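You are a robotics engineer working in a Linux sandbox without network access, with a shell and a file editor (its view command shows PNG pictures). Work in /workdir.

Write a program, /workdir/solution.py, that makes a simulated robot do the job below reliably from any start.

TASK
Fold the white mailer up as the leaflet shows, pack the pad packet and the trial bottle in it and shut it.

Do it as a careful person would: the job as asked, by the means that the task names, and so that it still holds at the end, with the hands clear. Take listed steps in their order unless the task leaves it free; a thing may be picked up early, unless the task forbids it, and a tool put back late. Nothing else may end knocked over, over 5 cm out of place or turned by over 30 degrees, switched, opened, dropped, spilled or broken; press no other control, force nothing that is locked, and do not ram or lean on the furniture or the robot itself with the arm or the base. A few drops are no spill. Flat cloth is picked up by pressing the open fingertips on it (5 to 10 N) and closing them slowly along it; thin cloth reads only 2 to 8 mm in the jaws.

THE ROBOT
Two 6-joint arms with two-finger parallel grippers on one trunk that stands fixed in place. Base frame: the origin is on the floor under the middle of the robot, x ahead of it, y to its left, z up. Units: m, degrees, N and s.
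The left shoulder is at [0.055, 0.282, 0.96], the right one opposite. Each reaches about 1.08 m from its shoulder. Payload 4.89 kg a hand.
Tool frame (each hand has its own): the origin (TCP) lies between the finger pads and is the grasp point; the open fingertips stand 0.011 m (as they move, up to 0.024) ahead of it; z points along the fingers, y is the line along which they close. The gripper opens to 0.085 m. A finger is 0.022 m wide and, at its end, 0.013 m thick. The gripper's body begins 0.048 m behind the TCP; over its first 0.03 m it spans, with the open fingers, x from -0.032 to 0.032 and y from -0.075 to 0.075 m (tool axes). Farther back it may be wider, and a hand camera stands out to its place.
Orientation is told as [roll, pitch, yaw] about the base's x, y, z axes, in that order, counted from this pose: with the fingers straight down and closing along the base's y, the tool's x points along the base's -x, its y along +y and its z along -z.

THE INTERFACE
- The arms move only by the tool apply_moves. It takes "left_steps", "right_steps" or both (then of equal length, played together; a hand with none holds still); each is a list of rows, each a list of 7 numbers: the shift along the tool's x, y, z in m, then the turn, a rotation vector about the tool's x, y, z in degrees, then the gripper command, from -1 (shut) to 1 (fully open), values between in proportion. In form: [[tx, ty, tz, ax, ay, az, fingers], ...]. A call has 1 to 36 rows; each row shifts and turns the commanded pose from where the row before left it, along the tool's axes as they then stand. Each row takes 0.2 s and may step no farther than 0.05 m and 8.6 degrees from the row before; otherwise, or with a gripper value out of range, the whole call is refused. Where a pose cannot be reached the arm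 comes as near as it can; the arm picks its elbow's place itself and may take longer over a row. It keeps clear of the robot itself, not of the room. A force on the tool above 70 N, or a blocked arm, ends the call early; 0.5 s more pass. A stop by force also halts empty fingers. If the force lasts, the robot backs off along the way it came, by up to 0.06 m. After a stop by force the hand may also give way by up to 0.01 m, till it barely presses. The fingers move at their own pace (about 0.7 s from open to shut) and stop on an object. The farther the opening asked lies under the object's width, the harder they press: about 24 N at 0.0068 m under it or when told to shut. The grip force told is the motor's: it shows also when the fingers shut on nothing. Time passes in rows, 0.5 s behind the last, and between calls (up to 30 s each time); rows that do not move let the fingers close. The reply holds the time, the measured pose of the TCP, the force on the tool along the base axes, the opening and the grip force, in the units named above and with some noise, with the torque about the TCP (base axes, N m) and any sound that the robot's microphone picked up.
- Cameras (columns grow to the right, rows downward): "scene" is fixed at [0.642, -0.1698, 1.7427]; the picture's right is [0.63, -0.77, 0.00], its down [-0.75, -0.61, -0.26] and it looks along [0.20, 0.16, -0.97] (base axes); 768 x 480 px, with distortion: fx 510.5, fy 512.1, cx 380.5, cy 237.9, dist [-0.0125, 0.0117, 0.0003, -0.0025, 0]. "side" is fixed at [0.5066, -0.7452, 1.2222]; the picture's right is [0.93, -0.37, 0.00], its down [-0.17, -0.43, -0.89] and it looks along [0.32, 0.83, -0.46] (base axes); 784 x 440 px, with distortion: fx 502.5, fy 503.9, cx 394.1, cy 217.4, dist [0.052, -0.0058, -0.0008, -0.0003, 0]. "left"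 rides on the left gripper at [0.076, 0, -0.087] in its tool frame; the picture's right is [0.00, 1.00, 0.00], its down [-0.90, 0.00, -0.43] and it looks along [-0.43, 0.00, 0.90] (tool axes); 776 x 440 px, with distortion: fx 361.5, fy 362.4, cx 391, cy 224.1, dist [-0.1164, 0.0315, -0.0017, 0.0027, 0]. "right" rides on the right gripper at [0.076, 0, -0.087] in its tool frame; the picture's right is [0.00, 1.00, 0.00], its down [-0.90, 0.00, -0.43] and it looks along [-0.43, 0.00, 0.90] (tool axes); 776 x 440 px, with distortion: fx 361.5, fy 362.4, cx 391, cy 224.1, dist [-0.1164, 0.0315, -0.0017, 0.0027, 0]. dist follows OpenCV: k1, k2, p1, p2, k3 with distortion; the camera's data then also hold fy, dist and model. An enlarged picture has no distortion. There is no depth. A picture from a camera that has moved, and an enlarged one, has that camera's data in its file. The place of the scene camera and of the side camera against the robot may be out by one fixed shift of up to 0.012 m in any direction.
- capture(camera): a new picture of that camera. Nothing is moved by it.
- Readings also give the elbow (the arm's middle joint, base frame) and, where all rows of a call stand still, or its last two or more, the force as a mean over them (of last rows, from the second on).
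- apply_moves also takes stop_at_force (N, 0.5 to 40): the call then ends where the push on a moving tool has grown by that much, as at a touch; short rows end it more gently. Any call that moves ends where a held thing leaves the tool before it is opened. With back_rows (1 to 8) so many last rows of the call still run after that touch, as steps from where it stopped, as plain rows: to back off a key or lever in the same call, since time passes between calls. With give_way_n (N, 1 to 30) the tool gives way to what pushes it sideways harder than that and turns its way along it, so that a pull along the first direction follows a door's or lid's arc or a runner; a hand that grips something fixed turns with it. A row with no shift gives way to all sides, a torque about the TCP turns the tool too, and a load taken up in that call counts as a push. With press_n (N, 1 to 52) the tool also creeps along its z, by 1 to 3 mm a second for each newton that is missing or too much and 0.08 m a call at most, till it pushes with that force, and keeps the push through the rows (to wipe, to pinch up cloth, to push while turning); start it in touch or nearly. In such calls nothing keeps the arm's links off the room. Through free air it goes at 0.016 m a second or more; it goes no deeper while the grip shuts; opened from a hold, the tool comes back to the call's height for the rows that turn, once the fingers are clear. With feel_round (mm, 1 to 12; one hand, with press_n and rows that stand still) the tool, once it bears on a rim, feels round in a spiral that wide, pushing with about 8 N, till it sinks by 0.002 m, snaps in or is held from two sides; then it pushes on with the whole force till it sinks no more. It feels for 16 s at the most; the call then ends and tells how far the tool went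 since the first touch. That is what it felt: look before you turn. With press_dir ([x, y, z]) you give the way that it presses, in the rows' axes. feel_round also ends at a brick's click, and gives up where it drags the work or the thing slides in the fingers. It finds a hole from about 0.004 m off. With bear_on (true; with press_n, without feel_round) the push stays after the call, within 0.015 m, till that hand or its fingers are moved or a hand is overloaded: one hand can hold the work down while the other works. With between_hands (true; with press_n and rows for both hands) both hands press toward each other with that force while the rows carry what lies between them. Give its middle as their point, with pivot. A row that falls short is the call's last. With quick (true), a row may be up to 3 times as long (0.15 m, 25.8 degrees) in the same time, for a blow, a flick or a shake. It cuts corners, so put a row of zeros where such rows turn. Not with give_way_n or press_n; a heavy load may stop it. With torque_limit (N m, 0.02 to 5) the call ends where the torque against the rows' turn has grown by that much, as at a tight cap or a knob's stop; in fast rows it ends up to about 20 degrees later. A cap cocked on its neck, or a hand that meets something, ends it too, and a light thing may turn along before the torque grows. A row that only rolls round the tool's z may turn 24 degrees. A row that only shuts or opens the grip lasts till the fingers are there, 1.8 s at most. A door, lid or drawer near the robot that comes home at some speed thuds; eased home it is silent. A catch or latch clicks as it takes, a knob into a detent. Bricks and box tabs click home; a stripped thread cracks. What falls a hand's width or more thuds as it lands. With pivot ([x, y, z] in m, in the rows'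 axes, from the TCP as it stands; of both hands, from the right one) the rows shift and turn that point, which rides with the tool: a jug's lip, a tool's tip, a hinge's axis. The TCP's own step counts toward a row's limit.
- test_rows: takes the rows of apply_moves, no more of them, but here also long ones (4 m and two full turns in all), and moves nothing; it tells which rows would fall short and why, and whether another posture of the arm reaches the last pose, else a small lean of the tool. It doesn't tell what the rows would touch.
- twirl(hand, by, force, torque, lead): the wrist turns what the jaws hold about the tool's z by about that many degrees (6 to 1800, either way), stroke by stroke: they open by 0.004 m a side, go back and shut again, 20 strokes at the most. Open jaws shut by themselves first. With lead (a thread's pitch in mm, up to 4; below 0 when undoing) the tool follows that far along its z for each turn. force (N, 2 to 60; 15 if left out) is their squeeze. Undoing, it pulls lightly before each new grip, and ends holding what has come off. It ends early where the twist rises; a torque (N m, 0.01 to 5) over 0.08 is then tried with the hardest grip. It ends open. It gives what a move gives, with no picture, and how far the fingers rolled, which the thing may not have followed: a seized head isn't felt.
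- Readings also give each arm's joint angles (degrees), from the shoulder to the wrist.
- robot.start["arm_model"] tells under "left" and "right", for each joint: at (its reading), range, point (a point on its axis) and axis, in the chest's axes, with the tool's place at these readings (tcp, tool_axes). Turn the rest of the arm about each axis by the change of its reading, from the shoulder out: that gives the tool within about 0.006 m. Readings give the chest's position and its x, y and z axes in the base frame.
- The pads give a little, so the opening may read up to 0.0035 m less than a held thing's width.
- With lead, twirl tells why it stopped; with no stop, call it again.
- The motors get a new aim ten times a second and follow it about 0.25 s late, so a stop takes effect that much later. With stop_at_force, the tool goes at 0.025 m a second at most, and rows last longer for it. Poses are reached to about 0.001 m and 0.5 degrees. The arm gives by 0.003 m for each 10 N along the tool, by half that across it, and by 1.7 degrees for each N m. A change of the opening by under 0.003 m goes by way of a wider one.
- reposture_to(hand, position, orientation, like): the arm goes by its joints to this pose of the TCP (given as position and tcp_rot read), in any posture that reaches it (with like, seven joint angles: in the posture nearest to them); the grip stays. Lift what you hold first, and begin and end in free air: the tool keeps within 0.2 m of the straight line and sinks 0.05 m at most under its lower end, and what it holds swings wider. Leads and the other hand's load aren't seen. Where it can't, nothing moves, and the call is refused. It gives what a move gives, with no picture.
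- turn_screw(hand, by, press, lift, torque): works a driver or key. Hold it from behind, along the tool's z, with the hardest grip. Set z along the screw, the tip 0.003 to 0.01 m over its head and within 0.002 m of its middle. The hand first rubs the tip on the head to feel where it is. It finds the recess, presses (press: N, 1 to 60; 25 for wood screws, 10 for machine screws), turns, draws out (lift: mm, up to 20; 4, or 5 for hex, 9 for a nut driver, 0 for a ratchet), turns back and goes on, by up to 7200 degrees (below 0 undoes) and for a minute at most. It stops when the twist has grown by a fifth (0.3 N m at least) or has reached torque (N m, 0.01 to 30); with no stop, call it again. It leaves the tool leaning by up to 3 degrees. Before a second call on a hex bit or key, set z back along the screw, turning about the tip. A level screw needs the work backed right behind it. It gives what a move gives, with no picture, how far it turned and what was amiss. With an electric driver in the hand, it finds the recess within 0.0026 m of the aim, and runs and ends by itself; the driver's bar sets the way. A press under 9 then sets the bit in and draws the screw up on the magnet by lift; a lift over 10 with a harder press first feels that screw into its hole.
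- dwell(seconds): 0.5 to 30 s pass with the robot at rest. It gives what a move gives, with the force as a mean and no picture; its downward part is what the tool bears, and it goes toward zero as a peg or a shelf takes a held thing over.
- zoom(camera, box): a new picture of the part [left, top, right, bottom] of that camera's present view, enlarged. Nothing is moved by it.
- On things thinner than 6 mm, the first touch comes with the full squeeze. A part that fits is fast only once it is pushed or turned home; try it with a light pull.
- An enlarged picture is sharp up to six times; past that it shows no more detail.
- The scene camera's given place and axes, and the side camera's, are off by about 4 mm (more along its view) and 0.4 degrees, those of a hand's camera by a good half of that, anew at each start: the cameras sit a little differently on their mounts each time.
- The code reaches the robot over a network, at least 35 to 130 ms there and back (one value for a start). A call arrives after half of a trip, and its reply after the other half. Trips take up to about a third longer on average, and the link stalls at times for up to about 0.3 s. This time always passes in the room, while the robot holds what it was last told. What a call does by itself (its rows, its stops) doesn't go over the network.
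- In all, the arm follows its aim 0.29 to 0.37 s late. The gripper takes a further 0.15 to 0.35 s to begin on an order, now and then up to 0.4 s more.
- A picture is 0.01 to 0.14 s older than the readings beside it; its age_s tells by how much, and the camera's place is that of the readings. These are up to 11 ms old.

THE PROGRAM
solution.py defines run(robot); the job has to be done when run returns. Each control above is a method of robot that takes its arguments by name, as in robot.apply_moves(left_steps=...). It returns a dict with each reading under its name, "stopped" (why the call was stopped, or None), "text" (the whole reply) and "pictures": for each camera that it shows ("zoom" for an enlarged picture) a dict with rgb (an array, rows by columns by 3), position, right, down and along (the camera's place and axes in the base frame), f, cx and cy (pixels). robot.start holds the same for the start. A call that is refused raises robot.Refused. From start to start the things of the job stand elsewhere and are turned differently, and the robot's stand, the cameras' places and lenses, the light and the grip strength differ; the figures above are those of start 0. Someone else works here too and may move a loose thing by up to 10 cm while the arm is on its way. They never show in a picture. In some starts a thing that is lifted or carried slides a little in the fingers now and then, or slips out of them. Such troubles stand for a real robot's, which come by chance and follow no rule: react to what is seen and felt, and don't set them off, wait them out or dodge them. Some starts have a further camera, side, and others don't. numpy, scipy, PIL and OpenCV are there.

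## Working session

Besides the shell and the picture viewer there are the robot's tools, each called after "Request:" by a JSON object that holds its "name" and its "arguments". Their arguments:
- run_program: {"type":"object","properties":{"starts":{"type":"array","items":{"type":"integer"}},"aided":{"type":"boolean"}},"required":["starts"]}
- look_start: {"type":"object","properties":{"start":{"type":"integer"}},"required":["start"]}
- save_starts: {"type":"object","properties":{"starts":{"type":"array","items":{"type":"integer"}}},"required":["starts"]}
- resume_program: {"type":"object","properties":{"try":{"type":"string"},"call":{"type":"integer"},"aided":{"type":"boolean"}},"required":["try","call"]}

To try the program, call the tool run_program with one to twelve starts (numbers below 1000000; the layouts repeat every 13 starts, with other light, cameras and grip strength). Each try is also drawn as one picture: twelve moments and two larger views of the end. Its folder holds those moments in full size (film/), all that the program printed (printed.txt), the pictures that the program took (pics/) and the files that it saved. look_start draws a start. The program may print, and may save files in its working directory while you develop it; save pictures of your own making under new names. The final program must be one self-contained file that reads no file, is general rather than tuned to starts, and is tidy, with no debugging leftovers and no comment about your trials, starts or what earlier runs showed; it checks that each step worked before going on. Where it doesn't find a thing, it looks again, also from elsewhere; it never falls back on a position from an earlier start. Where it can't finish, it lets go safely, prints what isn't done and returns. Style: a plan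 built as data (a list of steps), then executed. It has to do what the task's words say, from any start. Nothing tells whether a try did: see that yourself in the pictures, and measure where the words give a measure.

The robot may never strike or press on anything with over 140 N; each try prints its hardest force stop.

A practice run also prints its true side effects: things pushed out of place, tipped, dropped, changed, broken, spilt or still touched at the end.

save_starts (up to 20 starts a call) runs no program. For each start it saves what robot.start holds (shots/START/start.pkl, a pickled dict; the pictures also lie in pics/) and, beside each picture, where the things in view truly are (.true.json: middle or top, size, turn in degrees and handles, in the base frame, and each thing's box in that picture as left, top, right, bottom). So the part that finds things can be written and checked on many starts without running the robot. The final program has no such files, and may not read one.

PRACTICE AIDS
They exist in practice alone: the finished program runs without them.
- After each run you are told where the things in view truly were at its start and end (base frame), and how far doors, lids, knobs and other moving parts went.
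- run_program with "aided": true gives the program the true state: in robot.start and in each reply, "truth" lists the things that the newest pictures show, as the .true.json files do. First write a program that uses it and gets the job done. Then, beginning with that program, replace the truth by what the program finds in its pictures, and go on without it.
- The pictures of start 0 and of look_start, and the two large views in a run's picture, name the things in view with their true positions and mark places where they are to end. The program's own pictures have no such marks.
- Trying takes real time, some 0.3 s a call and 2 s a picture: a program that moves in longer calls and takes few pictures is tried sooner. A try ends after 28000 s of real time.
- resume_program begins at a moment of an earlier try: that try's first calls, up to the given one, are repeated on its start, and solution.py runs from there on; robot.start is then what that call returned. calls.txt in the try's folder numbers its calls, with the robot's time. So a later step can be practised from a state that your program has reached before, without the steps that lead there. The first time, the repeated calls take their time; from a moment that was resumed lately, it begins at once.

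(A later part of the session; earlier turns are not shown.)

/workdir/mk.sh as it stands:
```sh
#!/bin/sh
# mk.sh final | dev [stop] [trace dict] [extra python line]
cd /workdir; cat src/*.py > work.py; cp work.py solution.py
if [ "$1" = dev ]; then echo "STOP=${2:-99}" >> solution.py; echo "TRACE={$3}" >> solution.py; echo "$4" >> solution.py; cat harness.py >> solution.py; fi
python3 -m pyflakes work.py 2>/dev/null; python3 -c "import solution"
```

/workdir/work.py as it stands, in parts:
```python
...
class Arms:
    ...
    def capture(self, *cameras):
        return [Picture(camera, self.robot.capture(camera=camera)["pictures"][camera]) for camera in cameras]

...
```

```bash
cd /workdir; ls runs/070_start3003/film; cat tmp/pm.py; python3 tmp/pm.py runs/070_start3003 3 620 87 88 89 95 96 111 112; cat runs/070_start3003/printed.txt | head; cat harness.py
```

```text
00_0s.png
01_13s.png
02_27s.png
03_38s.png
04_50s.png
05_63s.png
06_74s.png
07_86s.png
08_100s.png
09_118s.png
10_159s.png
11_176s.png
import sys,glob,os
from PIL import Image,ImageDraw
# pm.py run cols width n n n ...
run,cols,w=sys.argv[1],int(sys.argv[2]),int(sys.argv[3])
fs=[glob.glob(f'/workdir/runs/{run}/pics/{int(n):03d}_*.png')[0] for n in sys.argv[4:]]
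ims=[Image.open(f).convert('RGB') for f in fs]; ims=[m.resize((w,int(m.height*w/m.width)),Image.LANCZOS) for m in ims]
h=max(m.height for m in ims); W=Image.new('RGB',(w*cols,h*((len(ims)+cols-1)//cols)))
for i,m in enumerate(ims):
    ImageDraw.Draw(m).text((3,3),os.path.basename(fs[i])[:-4],fill=(255,255,0)); W.paste(m,((i%cols)*w,(i//cols)*h))
W.save('/workdir/tmp/m.png')
Could not raise the front and back walls: the back wall does not stand.
Not done: raise the front and back walls; fold the left back ear in; fold the left front ear in; draw the box to the table's edge; fold and lock the left side wall; change hands; fold the right back ear in; fold the right front ear in; fold and lock the right side wall; stand the box on the table; pack the pad packet; pack the trial bottle; stand the box square; steady the box at the right; crease the left wing; let go of the right wall; steady the box at the left; crease the right wing; take hold of the lid; let go of the left wall; tuck the wings in; crease the flap; let go of the lid; set the right wing square; tuck the flap in; press the lid shut; take the hands away
# dev harness, appended to the program in dev builds
import sys as _sys, time as _time, pickle as _pk, glob as _glob, os as _os, traceback as _tb
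_sys.path.insert(0,'/workdir')
np.set_printoptions(suppress=True,precision=1,legacy='1.25')
_SH={'left':'L','right':'R','front':'F','back':'B','outer':'o','inner':'i','wall':'w','top':'t','ear':'e','lid':'lid','wing':'wg','tuck':'tuck','flap':''}
class _Spy:
    def __init__(s,r): s.r=r; s.start=r.start; s.Refused=r.Refused; s.T={}; s.n=0; s.t=r.start['t']; s.trace=None
    def __getattr__(s,k):
        def f(**kw):
            r=getattr(s.r,k)(**kw); s.n+=1; s.t=r.get('t',s.t)
            tr=r.get('truth') or []
            if isinstance(tr,dict): tr=tr['things']
            if k=='capture':
                for t in tr: s.T[t['name']]=t
            if r.get('stopped'): print('   stop',s.n,r['stopped'][:110])
            if r.get('heard'): print('   heard',s.n,r['heard'])
            for q in r:
                if 'reach' in q: print('   ',q,r[q])
            if k=='apply_moves' and not r.get('stopped') and 'press_n' not in kw:
                F=[np.array(r[h+'_ft_force']) for h in SIDE]
                if max(map(np.linalg.norm,F))>14: print('   force',s.n,*F)
            if 'press_n' in kw: print('   press',r['left_ft_force'],r['right_ft_force'])
            if k=='apply_moves' and s.trace:
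                hs=[h for h in SIDE if h+'_steps' in kw]; box=s.job.box; s.T={}
                for c in s.trace if isinstance(s.trace,tuple) else hs[:1]: s.capture(camera=c)
                m=s.T.get('white mailer'); fr=_sys._getframe()
                while fr and not isinstance(fr.f_locals.get('self'),Job): fr=fr.f_back
                print('  .%d L%d'%(s.n,fr.f_lineno if fr else 0),*[(h[0],np.round(box.axes.T@r[h+'_ft_force']),round(r[h+'_width']*1000,1)) for h in hs],*((box.local(np.array(m['centre'])*1000),round(wrap(m['yaw']-box.yaw),1),m['tilt']) if m else ()),_angles(s.T))
            return r
        return f
def _angles(T):
    return ' '.join(''.join(_SH[w] for w in n.split()[2:])+'=%.0f'%T[n]['now'] for n in sorted(T) if abs(T[n].get('now',0))>1.5)
def run(robot):
    import contextlib
    with open('log.txt','w',buffering=1) as f, contextlib.redirect_stdout(f): _run(robot)
    print(open('log.txt').read().strip().split('\n')[-1][:60],[l[:150] for l in open('log.txt') if l.startswith('FAILED')])
def _run(robot,stop=globals().get('STOP',99)):
    from dev import Kin
    spy=_Spy(robot); spy.job=job=Job(spy); first=0; g=globals()
    st=_pk.load(open('/workdir/shots/0/start.pkl','rb')); kin={h:Kin(st,h) for h in SIDE}
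    key=lambda r:np.r_[r['left_position'],r['right_position'],r['t']/3000]
    if robot.start['t']>0:
        S=[_pk.load(open(f,'rb')) for f in sorted(_glob.glob('/workdir/states2/*.pkl'),key=_os.path.getmtime)[::-1]]
        k,first,d,aim,n=min(S,key=lambda s:round(np.linalg.norm(s[0]-key(robot.start))/0.0002))
        print('resume at',first,np.linalg.norm(k-key(robot.start)))
        first=[p[0] for p in PLAN].index(first); spy.n=n
        job.__dict__.update({a:_load(b) for a,b in d.items()}); job.arms.aim={h:job.arms.measured(h).opened(p[2]).moved(-job.arms.force(h)/STIFFNESS*(np.linalg.norm(job.arms.force(h))>2.5)) for h,p in aim.items()}; job.arms.aim_weight=dict.fromkeys(SIDE,1)
    send=Arms.send
    def checked(self,paths,options):
        for h,p in paths.items():
            q=np.delete(self.reading[h+'_joint angles'],2)
            for j,b in enumerate(p):
                q,e=kin[h].ik(b.point/1000,b.axes,q)
                pts=kin[h].fk(q)[2][3:]; edge=(job.bench.origin[0]-64)/1000 if job.bench else .59
                c=np.hypot(np.maximum(0,edge-pts[:,0]),np.maximum(0,pts[:,2]-0.74)).min()
                if c<0.08: raise RuntimeError('WRIST LOW %s row %d c=%.3f'%(h,j,c))
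                if e>0.004: raise RuntimeError('UNREACH %s row %d %s %s e=%.3f'%(h,j,b.point,q,e))
        if drop and name_[0].startswith('pack') and len(paths)==1:
            (h,p),=paths.items(); L=[job.box.local(b.point) for b in p]
            J=[j for j,l in enumerate(L) if abs(l[0])<drop[0] and l[2]>95 and p[j].width==0]
            if J and J[0]>0 and self.width(h)>30 and drop[1] in name_[0]:
                j=J[0]; k=(abs(L[j-1][0])-drop[0])/(abs(L[j-1][0])-abs(L[j][0])); at=p[j]._replace(point=p[j-1].point+k*(p[j].point-p[j-1].point))
                print('   DROP',drop); drop.clear()
                send(self,{h:p[:j]+[at]},{}); send(self,{h:[at.opened(70)]*4},{}); return send(self,{h:p[j:]},options)
        return send(self,paths,options)
    drop=list(g.get('DROPS',{}).get(round(robot.start['left_position'][0]*1e4),())); name_=['']
    he=held_ends
    def ends(p,s,pose):
        r=he(p,s,pose); print('   ends',r,*[(n,((np.array(spy.T[n]['centre'])*1000-pose.point)@pose.axes),spy.T[n].get('tilt'),round(wrap(spy.T[n]['yaw']-job.box.yaw))) for n in GOODS if n in name_[0] and n in spy.T]); return r
    g['held_ends']=ends
    Arms.send=checked
    fm,ps,fg=fit_mailer,paper_share,find_goods
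    def fit(pics,state,spread,*a):
        s,q=fm(pics,state,spread,*a); m=spy.T.get('white mailer'); F=frame_of(s)
        err=(np.r_[-F.local(np.array(m['centre'])*1000)[:2],wrap(s['yaw']-m['yaw'])],'tilt',m['tilt']) if m else ''
        print('   fit #%d q=%.2f'%(spy.n,q),np.array([s[k] for k in('x','y','z','yaw')]),{k:round(s[k]) for k in spread if k in PANELS},'err',*err,'|',_angles(spy.T)); 
        return s,q
    loc=Job.locate
    def locate(self,pics,spread,yaws):
        _pk.dump(([(p.camera,p.data) for p in pics],self.state,spread,yaws,dict(spy.T),self.bench and _save(self.bench)),open('/workdir/fits/%f.pkl'%_time.time(),'wb'))
        return loc(self,pics,spread,yaws)
    Job.locate=locate
    def share(*a): r=ps(*a); print('   share %.2f'%r,a[0].camera,list(a[2])[0]); return r
    def goods(p,s):
        r=fg(p,s)
        for n,f in r.items():
            t=spy.T.get(n)
            print('   saw',p.camera,n,f.origin[:2],*((((f.origin-np.array(t['centre'])*1000)@turn(UP,t['yaw']))[:2],round(wrap(2*(f.yaw-t['yaw']))/2,1)) if t else ()))
        return r
    di=detail_inside
    def det(*a): r=di(*a); print('   detail %.3f'%r,a[2]); return r
    g.update(detail_inside=det,fit_mailer=fit,paper_share=share,find_goods=goods)
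    t0=_time.time()
    if first>=6 and 'fold and lock' not in PLAN[first][0]:
        pics=job.arms.capture('scene',*SIDE); job.locate(pics,{**PLACE_SPREAD,'back wall':8},job.state['yaw']+span(-30,30,3))
    for i,(task,step,*args) in list(enumerate(PLAN))[first:stop]:
        job.arms.wait(0.5); r=job.arms.reading
        _pk.dump((key(r),task,{a:_save(b) for a,b in job.__dict__.items() if a!='arms'},{h:tuple(p) for h,p in job.arms.aim.items()},spy.n),open('/workdir/states2/%d_%d_%f.pkl'%(i,spy.n,_time.time()),'wb'))
        print('== %d %s  call %d t=%.1f real=%.0f'%(i,task,spy.n,spy.t,_time.time()-t0),'drift',*[job.box.local(job.box.origin+job.arms.measured(h).point-job.arms.aim[h].point) for h in SIDE],'w %.1f %.1f'%(job.arms.width('left'),job.arms.width('right')))
        name_[0]=task; spy.trace=globals().get('TRACE',{}).get(i)
        try: step(job,*args)
        except Exception as e:
            print('FAILED',repr(e),[(f.name,f.line[:70]) for f in _tb.extract_tb(e.__traceback__)[1:4]])
            for c in('scene','left','right'): spy.capture(camera=c)
            print(_angles(spy.T)); return
    print('END',_angles(spy.T),{n:job.box.local(np.array(spy.T[n]['centre'])*1000) for n in GOODS if n in spy.T})
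def _save(b):
    if isinstance(b,Frame): return ('F',*b.origin,b.yaw)
    if isinstance(b,dict): return {k:_save(v) for k,v in b.items()}
    return b
def _load(b):
    if isinstance(b,tuple) and b and b[0]=='F': return Frame(*b[1:])
    if isinstance(b,dict): return {k:_load(v) for k,v in b.items()}
    return bTraceback (most recent call last):
  File "/workdir/tmp/pm.py", line 5, in <module>
    fs=[glob.glob(f'/workdir/runs/{run}/pics/{int(n):03d}_*.png')[0] for n in sys.argv[4:]]
        ~~~~~~~~~~~~~~~~~~~~~~~~~~~~~~~~~~~~~~~~~~~~~~~~~~~~~~~~~^^^
IndexError: list index out of range
```

View /workdir/tmp/m.png

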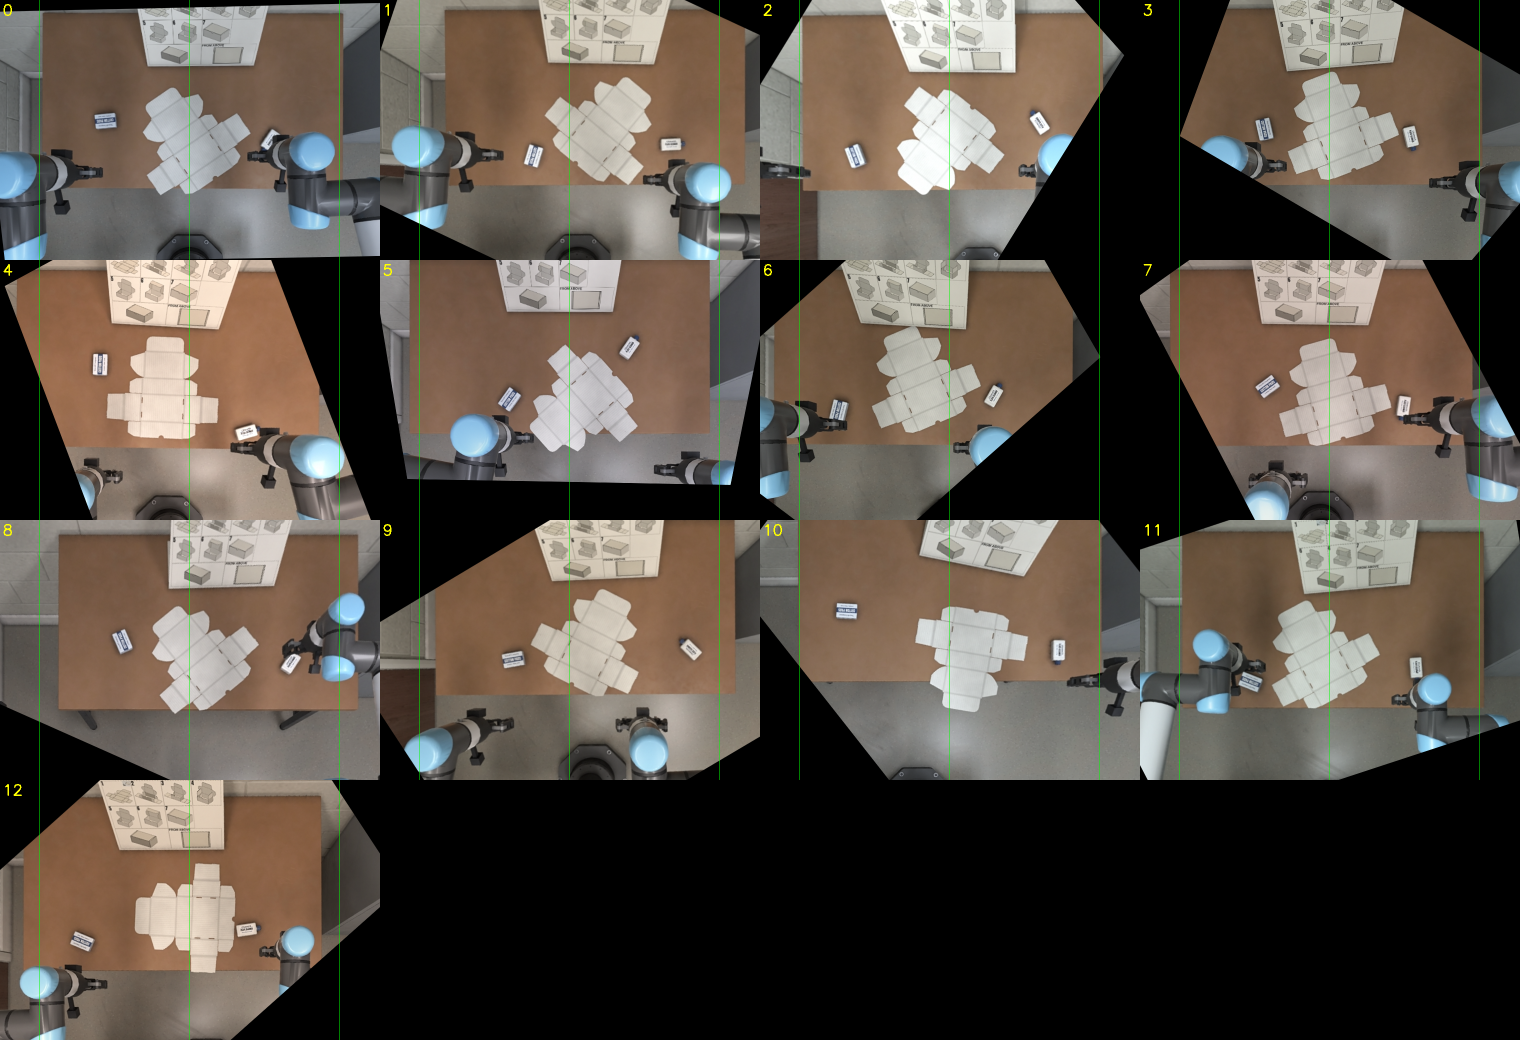

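```bash
cd /workdir; python3 tmp/pm.py 070_start3003 2 776 88 89 96 112 95 111
```

```text
(no output)
```

View /workdir/tmp/m.png

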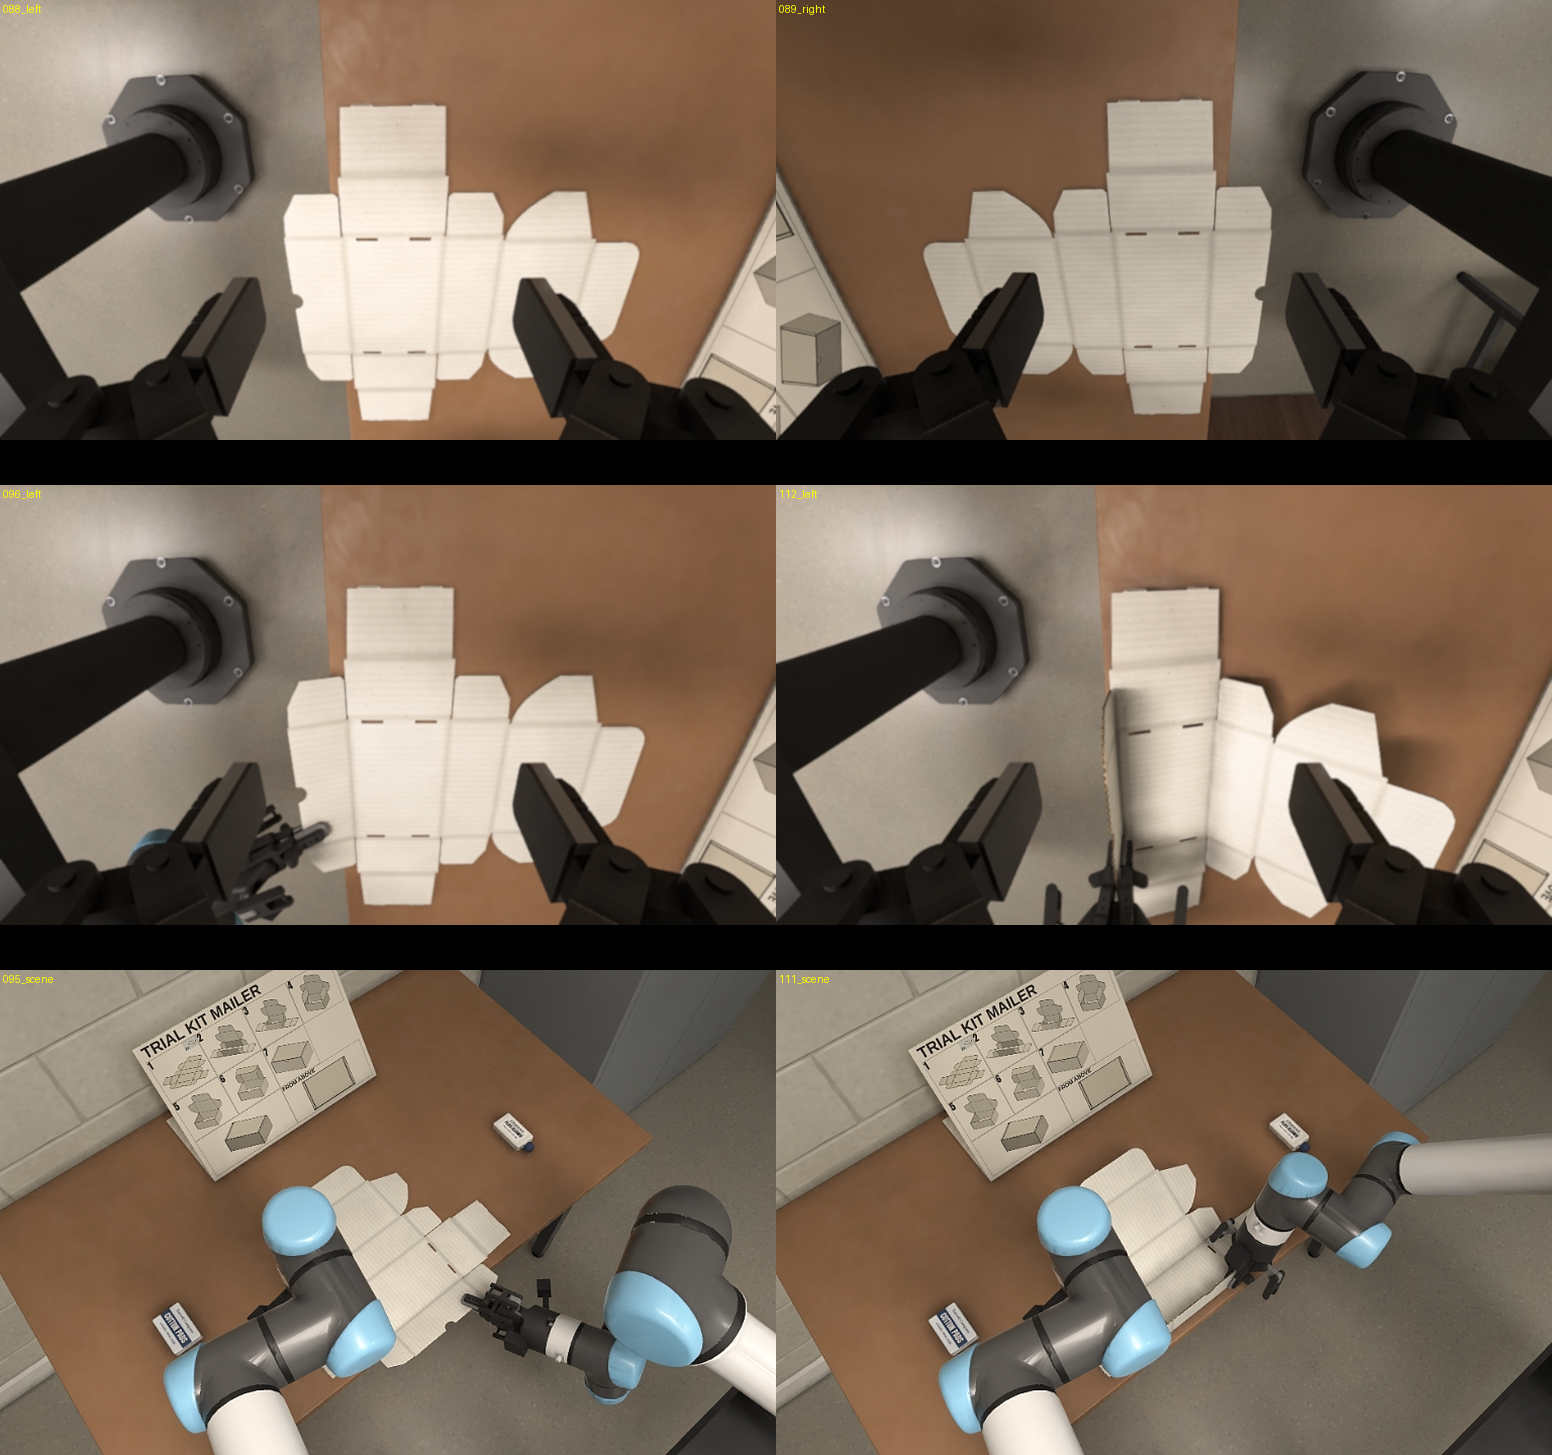

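```bash
cd /workdir; ./mk.sh dev 6 "4:('left',),5:('left',)"
```

```text
(no output)
```

Request:
{"name": "run_program", "arguments": {"starts": [3003], "aided": true}}

```text
start 3003: the program ran to its end; ended at 178 s after 136 calls; force stops 0; side effects: mailer front is still touched; picture: runs/071_start3003/film.png
truly, at the start (base frame, m): white mailer middle [0.729, -0.036, 0.741], turned -55.0 degrees; pad packet middle [0.858, 0.331, 0.749], turned 96.0 degrees; white mailer inside top [0.732, -0.034, 0.742], turned -55.0 degrees; trial bottle middle [0.777, -0.315, 0.75], turned 146.0 degrees; white mailer right front ear middle [0.721, -0.172, 0.741], turned to -0.0 degrees (shut 90.0, open 0.0); white mailer right inner wall middle [0.835, -0.189, 0.741], turned to 0.0 degrees (shut 90.0, open 0.0); white mailer right wall top middle [0.815, -0.162, 0.741], turned to 0.0 degrees (shut 90.0, open 0.0); white mailer right outer wall middle [0.796, -0.133, 0.741], turned to -0.0 degrees (shut 90.0, open 0.0); white mailer front wall middle [0.659, -0.085, 0.741], turned to 0.0 degrees (shut 90.0, open 0.0); white mailer right back ear middle [0.859, -0.077, 0.741], turned to 0.0 degrees (shut 90.0, open 0.0); white mailer left front ear middle [0.599, 0.004, 0.741], turned to -0.0 degrees (shut 90.0, open 0.0); white mailer back wall middle [0.799, 0.012, 0.741], turned to -0.0 degrees (shut 90.0, open 0.0); white mailer right lid wing middle [0.927, -0.023, 0.741], turned to 0.0 degrees (shut 90.0, open 0.0); white mailer left outer wall middle [0.662, 0.061, 0.741], turned to -0.0 degrees (shut 90.0, open 0.0)
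truly, at the end (base frame, m): white mailer middle [0.657, 0.0, 0.742], turned -89.0 degrees; pad packet middle [0.857, 0.38, 0.749], turned 180.0 degrees; white mailer inside top [0.661, 0.0, 0.743], turned -89.0 degrees; trial bottle middle [0.774, -0.381, 0.75], turned 180.0 degrees; white mailer right front ear middle [0.605, -0.107, 0.773], turned to 0.8 degrees (shut 90.0, open 0.0); white mailer front wall middle [0.603, 0.0, 0.774], turned to 89.3 degrees (shut 90.0, open 0.0); white mailer right outer wall middle [0.658, -0.118, 0.742], turned to 0.5 degrees (shut 90.0, open 0.0); white mailer right wall top middle [0.658, -0.152, 0.742], turned to 0.5 degrees (shut 90.0, open 0.0); white mailer right back ear middle [0.723, -0.106, 0.769], turned to 0.2 degrees (shut 90.0, open 0.0); white mailer back wall middle [0.723, 0.001, 0.77], turned to 67.1 degrees (shut 90.0, open 0.0); white mailer right inner wall middle [0.659, -0.186, 0.743], turned to -0.1 degrees (shut 90.0, open 0.0); white mailer right lid wing middle [0.758, -0.101, 0.848], turned to 0.2 degrees (shut 90.0, open 0.0); white mailer left front ear middle [0.603, 0.107, 0.773], turned to 0.8 degrees (shut 90.0, open 0.0); white mailer lid middle [0.757, 0.001, 0.848], turned to -0.6 degrees (shut 90.0, open 0.0); white mailer left outer wall middle [0.656, 0.118, 0.742], turned to 0.5 degrees (shut 90.0, open 0.0); white mailer left lid wing middle [0.757, 0.102, 0.848], turned to 0.1 degrees (shut 90.0, open 0.0)
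truly, parts that move: white mailer right front ear turns from 90 (shut) to 0 (open) degrees: -0 at the start, -0 to 0.8 on the way, 0.8 at the end; white mailer right inner wall turns from 90 (shut) to 0 (open) degrees: 0 at the start, -0.1 to 0 on the way, -0.1 at the end; white mailer right wall top turns from 90 (shut) to 0 (open) degrees: 0 at the start, 0 to 0.6 on the way, 0.5 at the end; white mailer right outer wall turns from 90 (shut) to 0 (open) degrees: -0 at the start, -2 to 0.8 on the way, 0.5 at the end; white mailer front wall turns from 90 (shut) to 0 (open) degrees: 0 at the start, -72.9 to 90 on the way, 89.3 at the end; white mailer right back ear turns from 90 (shut) to 0 (open) degrees: 0 at the start, -5.4 to 0.2 on the way, 0.2 at the end; white mailer left front ear turns from 90 (shut) to 0 (open) degrees: -0 at the start, -0 to 0.8 on the way, 0.8 at the end; white mailer back wall turns from 90 (shut) to 0 (open) degrees: -0 at the start, -0 to 145.8 on the way, 67.1 at the end
END Bw=67 Fw=89 {'pad packet': array([-377.1,  204.4,    9.1 []
```

```bash
cd /workdir; d=$(ls -d runs/*_start3003 | tail -1); echo $d; sed -n '/^== 4/,$p' $d/log.txt | cut -c1-220
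```

```text
runs/071_start3003
== 4 lay the blank ready and grasp its front wall  call 62 t=82.0 real=113 drift [-0.6 -1.7 -0.3] [-1.3  1.   0.1] w 85.4 85.1
  .64 L836 ('l', array([ 0., -1., -0.]), 85.4) ('r', array([-0.,  0.,  0.]), 85.1) [0.2 0.3 1.1] 0.3 0 
   fit #67 q=0.82 [728.4 -35.8 739.9 -55.3] {} err [-0.5 -0.4 -0.3] tilt 0 | 
  .69 L1128 ('l', array([ 0., -0., -0.]), 0.0) ('r', array([-1., -0.,  0.]), 0.0) [0.5 0.4 1.1] 0.3 0 
  .71 L1129 ('l', array([-2., -2., 11.]), 0.0) ('r', array([-2., -3., 10.]), 0.0) [0.5 0.4 1.1] 0.3 0 
  .73 L1130 ('l', array([-0., -1., 10.]), 0.0) ('r', array([ 3.,  3., 10.]), 0.0) [-55.9 -33.6   1.1] -27.7 0 
  .75 L1131 ('l', array([ 0., -0.,  0.]), 0.0) ('r', array([-0.,  1.,  0.]), 0.0) [-56.4 -34.4   1.1] -27.7 0 
  .77 L836 ('l', array([ 0.,  0., -1.]), 85.3) ('r', array([-0., -0., -1.]), 85.2) [-56.4 -34.4   1.1] -27.7 0 
   fit #80 q=0.06 [726.  -31.  739.9 -56.5] {} err [50.4 36.2 26.5] tilt 0 | 
   fit #80 q=0.82 [667.8  -8.9 739.9 -83.3] {} err [-0.1 -0.2 -0.3] tilt 0 | 
  .82 L1128 ('l', array([0., 0., 0.]), 0.0) ('r', array([-1.,  0., -0.]), 0.2) [0.1 0.2 1.1] 0.3 0 
  .84 L1129 ('l', array([-2., -1., 11.]), 0.0) ('r', array([ 1., -3., 12.]), 0.2) [0.1 0.2 1.1] 0.3 0 
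  .86 L1130 ('l', array([ 1., -1., 11.]), 0.0) ('r', array([ 1.,  4., 10.]), 0.2) [-8.  -8.9  1.1] -5.7 0 
  .88 L1131 ('l', array([ 0., -0., -0.]), 0.0) ('r', array([1., 0., 0.]), 0.2) [-8.  -8.9  1.1] -5.7 0 
  .90 L836 ('l', array([-0.,  0., -0.]), 85.3) ('r', array([ 0., -0., -2.]), 85.2) [-8.  -8.9  1.1] -5.7 0 
   fit #93 q=0.84 [656.7  -1.4 739.9 -89.3] {} err [-0.6 -1.2 -0.3] tilt 0 | 
  .95 L1141 ('r', array([-0., -0., -1.]), 56.3) [0.6 1.2 1.1] 0.3 0 
  .97 L1142 ('r', array([-0.,  1.,  0.]), 56.3) [0.6 1.2 1.1] 0.3 0 
  .99 L1144 ('r', array([-0.,  1.,  3.]), 2.0) [-0.4  6.3  1.1] 0.3 0 Fw=19
  .101 L836 ('l', array([0., 1., 0.]), 85.3) [-0.4  6.3  1.1] 0.3 0 Fw=19
   fit #103 q=0.77 [661.8   0.2 739.9 -89.3] {} err [-1.2 -1.2 -0.3] tilt 0 | Fw=19
== 5 raise the front and back walls  call 104 t=114.0 real=184 drift [ 0.8  0.2 -1. ] [0.1 0.3 1.4] w 85.3 2.0
  .106 L1156 ('l', array([-0., -0., -0.]), 0.2) [-0.4  5.3  1.1] 0.3 0 Fw=19
  .108 L1157 ('l', array([ 1., -2.,  8.]), 0.2) [-0.4  5.3  1.1] 0.3 0 Fw=19
  .110 L1159 ('r', array([ 1.,  2., 13.]), 2.0) [-0.5 74.3 53.1] 0.3 105 Bw=105 Fw=-21
   force 111 [-0.6  0.3  0.2] [ 1.6 -1.7 13.9]
  .112 L1160 ('l', array([-0., -1.,  0.]), 0.2) [-0.5 74.3 53.1] 0.3 105 Bw=105 Fw=-22
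  .114 L1161 ('r', array([2., 2., 8.]), 2.0) [-1.2 97.3 36.1] 0.3 155 Bw=145 Fw=-72 lid=10 RBe=-3 Row=-2
   force 116 [-0.6 -0.3  0.5] [-1.2  2.6 14.3]
  .117 L1163 ('r', array([-3., -1., 14.]), 2.0) [-1.4  1.3  1.1] -0.7 0 Bw=67 Fw=90
  .120 L1179 ('r', array([-1.,  2.,  5.]), 2.0) [-1.4  1.3  1.1] -0.7 0 Bw=67 Fw=90
  .123 L1179 ('r', array([-1.,  1.,  2.]), 2.0) [-1.4  1.3  1.1] -0.7 0 Bw=67 Fw=90
  .126 L1179 ('r', array([ 1., -1.,  3.]), 2.0) [-1.4  0.3  1.1] -0.7 0 Bw=67 Fw=90
  .129 L1179 ('r', array([-0.,  1.,  2.]), 2.0) [-1.4  0.3  1.1] -0.7 0 Bw=67 Fw=90
  .132 L1180 ('r', array([ 1., -0.,  0.]), 2.0) [-1.4  0.3  1.1] -0.7 0 Bw=67 Fw=90
  .134 L836 ('l', array([ 0.,  0., -0.]), 85.1) [-1.4  0.7  2.1] 0.3 1 Bw=67 Fw=89
   fit #136 q=0.60 [656.2   0.9 739.9 -89.4] {'back wall': 66} err [-0.9 -0.8 -0.4] tilt 1 | Bw=67 Fw=89
END Bw=67 Fw=89 {'pad packet': array([-377.1,  204.4,    9.1]), 'trial bottle': array([383. , 114.1,  10.1])}
```

```bash
cd /workdir; cat > solution.py <<'E'
def run(robot):
    s=robot.start
    for k in s:
        if any(w in k for w in('position','rot','ft_','width','grasp','stopped','heard')) and 'chest' not in k: print(k,s[k])
    T={}
    for c in('scene','left','right'):
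        r=robot.capture(camera=c); tr=r.get('truth') or []
        if isinstance(tr,dict): tr=tr['things']
        for t in tr: T[t['name']]=t
    for n,t in T.items():
        if n in('white mailer','white mailer front wall','white mailer back wall','white mailer lid'): print(n,t.get('centre'),t.get('yaw'),t.get('tilt'),t.get('now'))
E
```

```text
(no output)
```

Request:
{"name": "resume_program", "arguments": {"try": "070_start3003", "call": 86, "aided": true}}

```text
start 3003: the program ran to its end; ended at 113 s after 3 calls; force stops 0; side effects: mailer front is still touched; mailer right front ear is still touched; mailer lid is still touched; picture: runs/072_start3003/film.png
truly, at the start (base frame, m): white mailer middle [0.729, -0.036, 0.741], turned -55.0 degrees; pad packet middle [0.858, 0.331, 0.749], turned 96.0 degrees; white mailer inside top [0.732, -0.034, 0.742], turned -55.0 degrees; trial bottle middle [0.777, -0.315, 0.75], turned 146.0 degrees; white mailer right front ear middle [0.721, -0.172, 0.741], turned to -0.0 degrees (shut 90.0, open 0.0); white mailer right inner wall middle [0.835, -0.189, 0.741], turned to 0.0 degrees (shut 90.0, open 0.0); white mailer right wall top middle [0.815, -0.162, 0.741], turned to 0.0 degrees (shut 90.0, open 0.0); white mailer right outer wall middle [0.796, -0.133, 0.741], turned to -0.0 degrees (shut 90.0, open 0.0); white mailer front wall middle [0.659, -0.085, 0.741], turned to 0.0 degrees (shut 90.0, open 0.0); white mailer right back ear middle [0.859, -0.077, 0.741], turned to 0.0 degrees (shut 90.0, open 0.0); white mailer left front ear middle [0.599, 0.004, 0.741], turned to -0.0 degrees (shut 90.0, open 0.0); white mailer back wall middle [0.799, 0.012, 0.741],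 turned to -0.0 degrees (shut 90.0, open 0.0); white mailer right lid wing middle [0.927, -0.023, 0.741], turned to 0.0 degrees (shut 90.0, open 0.0); white mailer left outer wall middle [0.662, 0.061, 0.741], turned to -0.0 degrees (shut 90.0, open 0.0)
truly, at the end (base frame, m): white mailer middle [0.728, 0.005, 0.799], turned -91.0 degrees; pad packet middle [0.858, 0.38, 0.749], turned -179.0 degrees; white mailer inside top [0.728, 0.005, 0.795], turned -91.0 degrees; trial bottle middle [0.775, -0.38, 0.75], turned -180.0 degrees; white mailer right front ear middle [0.739, -0.101, 0.883], turned to 1.2 degrees (shut 90.0, open 0.0); white mailer left lid wing middle [0.831, 0.104, 0.741], turned to 1.2 degrees (shut 90.0, open 0.0); white mailer front wall middle [0.739, 0.006, 0.882], turned to -20.6 degrees (shut 90.0, open 0.0); white mailer lid middle [0.829, 0.003, 0.743], turned to 4.3 degrees (shut 90.0, open 0.0); white mailer tuck flap middle [0.91, 0.002, 0.743], turned to 0.1 degrees (shut 90.0, open 0.0); white mailer right outer wall middle [0.726, -0.113, 0.801], turned to -0.2 degrees (shut 90.0, open 0.0); white mailer left back ear middle [0.744, 0.11, 0.743], turned to 0.7 degrees (shut 90.0, open 0.0); white mailer right wall top middle [0.726, -0.148, 0.802], turned to 0.7 degrees (shut 90.0, open 0.0); white mailer back wall middle [0.745, 0.003, 0.745], turned to 101.4 degrees (shut 90.0, open 0.0); white mailer left outer wall middle [0.729, 0.123, 0.797], turned to 0.3 degrees (shut 90.0, open 0.0); white mailer right inner wall middle [0.726, -0.181, 0.803], turned to -0.1 degrees (shut 90.0, open 0.0); white mailer right back ear middle [0.742, -0.104, 0.747], turned to 0.0 degrees (shut 90.0, open 0.0)
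truly, parts that move: white mailer right front ear turns from 90 (shut) to 0 (open) degrees: -0 at the start, -0 to 1.4 on the way, 1.2 at the end; white mailer right inner wall turns from 90 (shut) to 0 (open) degrees: 0 at the start, -0.1 to 0 on the way, -0.1 at the end; white mailer right wall top turns from 90 (shut) to 0 (open) degrees: 0 at the start, 0 to 1.2 on the way, 0.7 at the end; white mailer right outer wall turns from 90 (shut) to 0 (open) degrees: -0 at the start, -0.2 to -0 on the way, -0.2 at the end; white mailer front wall turns from 90 (shut) to 0 (open) degrees: 0 at the start, -20.6 to 19.8 on the way, -20.6 at the end; white mailer right back ear turns from 90 (shut) to 0 (open) degrees: 0 at the start, 0 to 0.1 on the way, 0 at the end; white mailer left front ear turns from 90 (shut) to 0 (open) degrees: -0 at the start, -0 to 0.1 on the way, 0.1 at the end; white mailer back wall turns from 90 (shut) to 0 (open) degrees: -0 at the start, -0 to 101.4 on the way, 101.4 at the end
stopped None
left_position [0.8553, 0.0692, 0.7682]
left_tcp_rot [23.8, -27.3, -100.6]
left_ft_force [1.7, 1.4, 6.2]
left_ft_torque [0.01, -0.05, -0.02]
left_width 0.0
left_grasp_force 20.1
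left_joint angles [7.8, 58.1, 0.0, 73.9, 157.2, 64.0, -81.0]
left_elbow [0.4163, 0.3626, 1.1846]
right_position [0.738, -0.0623, 0.8932]
right_tcp_rot [-5.5, -19.5, 92.2]
right_ft_force [-1.3, -3.2, 1.2]
right_ft_torque [-0.28, 0.16, -0.26]
right_width 0.0025
right_grasp_force 18.5
white mailer [0.728, 0.005, 0.799] -91.0 106 None
white mailer front wall [0.739, 0.006, 0.882] None None -20.6
white mailer lid [0.829, 0.003, 0.743] None None 4.3
white mailer back wall [0.745, 0.003, 0.745] None None 101.4
```

Request:
{"name": "resume_program", "arguments": {"try": "070_start3003", "call": 85, "aided": true}}

```text
start 3003: the program ran to its end; ended at 108 s after 3 calls; force stops 0; side effects: mailer front is still touched; mailer right front ear is still touched; mailer lid is still touched; picture: runs/073_start3003/film.png
truly, at the start (base frame, m): white mailer middle [0.729, -0.036, 0.741], turned -55.0 degrees; pad packet middle [0.858, 0.331, 0.749], turned 96.0 degrees; white mailer inside top [0.732, -0.034, 0.742], turned -55.0 degrees; trial bottle middle [0.777, -0.315, 0.75], turned 146.0 degrees; white mailer right front ear middle [0.721, -0.172, 0.741], turned to -0.0 degrees (shut 90.0, open 0.0); white mailer right inner wall middle [0.835, -0.189, 0.741], turned to 0.0 degrees (shut 90.0, open 0.0); white mailer right wall top middle [0.815, -0.162, 0.741], turned to 0.0 degrees (shut 90.0, open 0.0); white mailer right outer wall middle [0.796, -0.133, 0.741], turned to -0.0 degrees (shut 90.0, open 0.0); white mailer front wall middle [0.659, -0.085, 0.741], turned to 0.0 degrees (shut 90.0, open 0.0); white mailer right back ear middle [0.859, -0.077, 0.741], turned to 0.0 degrees (shut 90.0, open 0.0); white mailer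 left front ear middle [0.599, 0.004, 0.741], turned to -0.0 degrees (shut 90.0, open 0.0); white mailer back wall middle [0.799, 0.012, 0.741], turned to -0.0 degrees (shut 90.0, open 0.0); white mailer right lid wing middle [0.927, -0.023, 0.741], turned to 0.0 degrees (shut 90.0, open 0.0); white mailer left outer wall middle [0.662, 0.061, 0.741], turned to -0.0 degrees (shut 90.0, open 0.0)
truly, at the end (base frame, m): white mailer middle [0.656, 0.005, 0.741], turned -91.0 degrees; pad packet middle [0.858, 0.38, 0.749], turned -179.0 degrees; white mailer inside top [0.66, 0.005, 0.742], turned -91.0 degrees; trial bottle middle [0.775, -0.38, 0.75], turned -180.0 degrees; white mailer right front ear middle [0.572, -0.1, 0.752], turned to 1.4 degrees (shut 90.0, open 0.0); white mailer left lid wing middle [0.829, 0.103, 0.741], turned to 0.2 degrees (shut 90.0, open 0.0); white mailer front wall middle [0.573, 0.007, 0.752], turned to 19.7 degrees (shut 90.0, open 0.0); white mailer lid middle [0.826, 0.002, 0.741], turned to -0.0 degrees (shut 90.0, open 0.0); white mailer tuck flap middle [0.907, 0.0, 0.741], turned to 0.1 degrees (shut 90.0, open 0.0); white mailer right outer wall middle [0.654, -0.113, 0.741], turned to 0.0 degrees (shut 90.0, open 0.0); white mailer left back ear middle [0.743, 0.11, 0.741], turned to 0.1 degrees (shut 90.0, open 0.0); white mailer right wall top middle [0.653, -0.147, 0.741], turned to 0.7 degrees (shut 90.0, open 0.0); white mailer back wall middle [0.742, 0.003, 0.741], turned to -0.0 degrees (shut 90.0, open 0.0); white mailer right inner wall middle [0.653, -0.181, 0.741], turned to -0.1 degrees (shut 90.0, open 0.0); white mailer right lid wing middle [0.825, -0.1, 0.741], turned to 0.1 degrees (shut 90.0, open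 0.0); white mailer left front ear middle [0.577, 0.114, 0.751], turned to 0.1 degrees (shut 90.0, open 0.0)
truly, parts that move: white mailer right front ear turns from 90 (shut) to 0 (open) degrees: -0 at the start, -0 to 1.4 on the way, 1.4 at the end; white mailer right inner wall turns from 90 (shut) to 0 (open) degrees: 0 at the start, -0.1 to 0 on the way, -0.1 at the end; white mailer right wall top turns from 90 (shut) to 0 (open) degrees: 0 at the start, 0 to 1.2 on the way, 0.7 at the end; white mailer right outer wall turns from 90 (shut) to 0 (open) degrees: -0 at the start, -0 to -0 on the way, 0 at the end; white mailer front wall turns from 90 (shut) to 0 (open) degrees: 0 at the start, 0 to 19.8 on the way, 19.7 at the end; white mailer right back ear turns from 90 (shut) to 0 (open) degrees: 0 at the start, 0 to 0.1 on the way, 0 at the end; white mailer left front ear turns from 90 (shut) to 0 (open) degrees: -0 at the start, -0 to 0.1 on the way, 0.1 at the end; white mailer back wall turns from 90 (shut) to 0 (open) degrees: -0 at the start, -0 to -0 on the way, -0 at the end
stopped None
left_position [0.8542, 0.0686, 0.7679]
left_tcp_rot [23.6, -27.4, -100.5]
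left_ft_force [-1.4, 0.2, 6.1]
left_ft_torque [-0.02, 0.03, -0.03]
left_width 0.0
left_grasp_force 20.2
left_joint angles [7.8, 58.1, 0.0, 73.9, 157.0, 63.8, -81.0]
left_elbow [0.4153, 0.3626, 1.1856]
right_position [0.5537, -0.0635, 0.7583]
right_tcp_rot [-71.2, -6.9, 109.5]
right_ft_force [1.0, 0.1, 1.8]
right_ft_torque [0.2, -0.21, -0.03]
right_width 0.0021
right_grasp_force 18.6
white mailer [0.656, 0.005, 0.741] -91.0 0 None
white mailer front wall [0.573, 0.007, 0.752] None None 19.7
white mailer lid [0.826, 0.002, 0.741] None None -0.0
white mailer back wall [0.742, 0.003, 0.741] None None -0.0
```

Request:
{"name": "resume_program", "arguments": {"try": "070_start3003", "call": 88, "aided": true}}

```text
start 3003: the program ran to its end; ended at 118 s after 3 calls; force stops 0; side effects: mailer is still touched; mailer front is still touched; mailer right front ear is still touched; picture: runs/074_start3003/film.png
truly, at the start (base frame, m): white mailer middle [0.729, -0.036, 0.741], turned -55.0 degrees; pad packet middle [0.858, 0.331, 0.749], turned 96.0 degrees; white mailer inside top [0.732, -0.034, 0.742], turned -55.0 degrees; trial bottle middle [0.777, -0.315, 0.75], turned 146.0 degrees; white mailer right front ear middle [0.721, -0.172, 0.741], turned to -0.0 degrees (shut 90.0, open 0.0); white mailer right inner wall middle [0.835, -0.189, 0.741], turned to 0.0 degrees (shut 90.0, open 0.0); white mailer right wall top middle [0.815, -0.162, 0.741], turned to 0.0 degrees (shut 90.0, open 0.0); white mailer right outer wall middle [0.796, -0.133, 0.741], turned to -0.0 degrees (shut 90.0, open 0.0); white mailer front wall middle [0.659, -0.085, 0.741], turned to 0.0 degrees (shut 90.0, open 0.0); white mailer right back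 ear middle [0.859, -0.077, 0.741], turned to 0.0 degrees (shut 90.0, open 0.0); white mailer left front ear middle [0.599, 0.004, 0.741], turned to -0.0 degrees (shut 90.0, open 0.0); white mailer back wall middle [0.799, 0.012, 0.741], turned to -0.0 degrees (shut 90.0, open 0.0); white mailer right lid wing middle [0.927, -0.023, 0.741], turned to 0.0 degrees (shut 90.0, open 0.0); white mailer left outer wall middle [0.662, 0.061, 0.741], turned to -0.0 degrees (shut 90.0, open 0.0)
truly, at the end (base frame, m): white mailer middle [0.785, 0.008, 0.792], turned -89.0 degrees; pad packet middle [0.858, 0.38, 0.749], turned -179.0 degrees; white mailer inside top [0.784, 0.008, 0.787], turned -89.0 degrees; trial bottle middle [0.775, -0.38, 0.75], turned -180.0 degrees; white mailer right front ear middle [0.799, -0.099, 0.872], turned to -0.1 degrees (shut 90.0, open 0.0); white mailer front wall middle [0.798, 0.008, 0.874], turned to -25.4 degrees (shut 90.0, open 0.0); white mailer right outer wall middle [0.786, -0.11, 0.792], turned to -1.1 degrees (shut 90.0, open 0.0); white mailer right wall top middle [0.786, -0.144, 0.792], turned to 0.7 degrees (shut 90.0, open 0.0); white mailer left inner wall middle [0.782, 0.194, 0.792], turned to 0.0 degrees (shut 90.0, open 0.0); white mailer right back ear middle [0.8, -0.099, 0.742], turned to 1.9 degrees (shut 90.0, open 0.0); white mailer right inner wall middle [0.786, -0.178, 0.792], turned to -0.1 degrees (shut 90.0, open 0.0); white mailer back wall middle [0.8, 0.008, 0.741], turned to 108.6 degrees (shut 90.0, open 0.0); white mailer left wall top middle [0.782, 0.16, 0.792], turned to 0.0 degrees (shut 90.0, open 0.0); white mailer right lid wing middle [0.887, -0.092, 0.741], turned to 0.1 degrees (shut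 90.0, open 0.0); white mailer lid middle [0.884, 0.009, 0.741], turned to -0.0 degrees (shut 90.0, open 0.0); white mailer left front ear middle [0.796, 0.115, 0.873], turned to 0.1 degrees (shut 90.0, open 0.0)
truly, parts that move: white mailer right front ear turns from 90 (shut) to 0 (open) degrees: -0 at the start, -0.1 to 1.2 on the way, -0.1 at the end; white mailer right inner wall turns from 90 (shut) to 0 (open) degrees: 0 at the start, -0.1 to 0 on the way, -0.1 at the end; white mailer right wall top turns from 90 (shut) to 0 (open) degrees: 0 at the start, 0 to 0.7 on the way, 0.7 at the end; white mailer right outer wall turns from 90 (shut) to 0 (open) degrees: -0 at the start, -1.1 to -0 on the way, -1.1 at the end; white mailer front wall turns from 90 (shut) to 0 (open) degrees: 0 at the start, -25.4 to 2.2 on the way, -25.4 at the end; white mailer right back ear turns from 90 (shut) to 0 (open) degrees: 0 at the start, 0 to 1.9 on the way, 1.9 at the end; white mailer left front ear turns from 90 (shut) to 0 (open) degrees: -0 at the start, -0 to 0.1 on the way, 0.1 at the end; white mailer back wall turns from 90 (shut) to 0 (open) degrees: -0 at the start, -0 to 108.6 on the way, 108.6 at the end
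stopped None
left_position [0.8453, 0.2876, 0.8506]
left_tcp_rot [23.5, -27.4, -100.4]
left_ft_force [0.1, 0.0, 0.2]
left_ft_torque [-0.01, 0.0, -0.03]
left_width 0.0
left_grasp_force 20.2
left_joint angles [-9.7, 44.0, 0.0, 84.8, 144.4, 57.8, -99.8]
left_elbow [0.3513, 0.4616, 1.2666]
right_position [0.7994, -0.061, 0.8663]
right_tcp_rot [-7.4, -20.4, 93.2]
right_ft_force [8.0, 0.4, 29.6]
right_ft_torque [0.08, -0.15, -0.07]
right_width 0.0025
right_grasp_force 18.5
white mailer [0.785, 0.008, 0.792] -89.0 108 None
white mailer front wall [0.798, 0.008, 0.874] None None -25.4
white mailer back wall [0.8, 0.008, 0.741] None None 108.6
white mailer lid [0.884, 0.009, 0.741] None None -0.0
```

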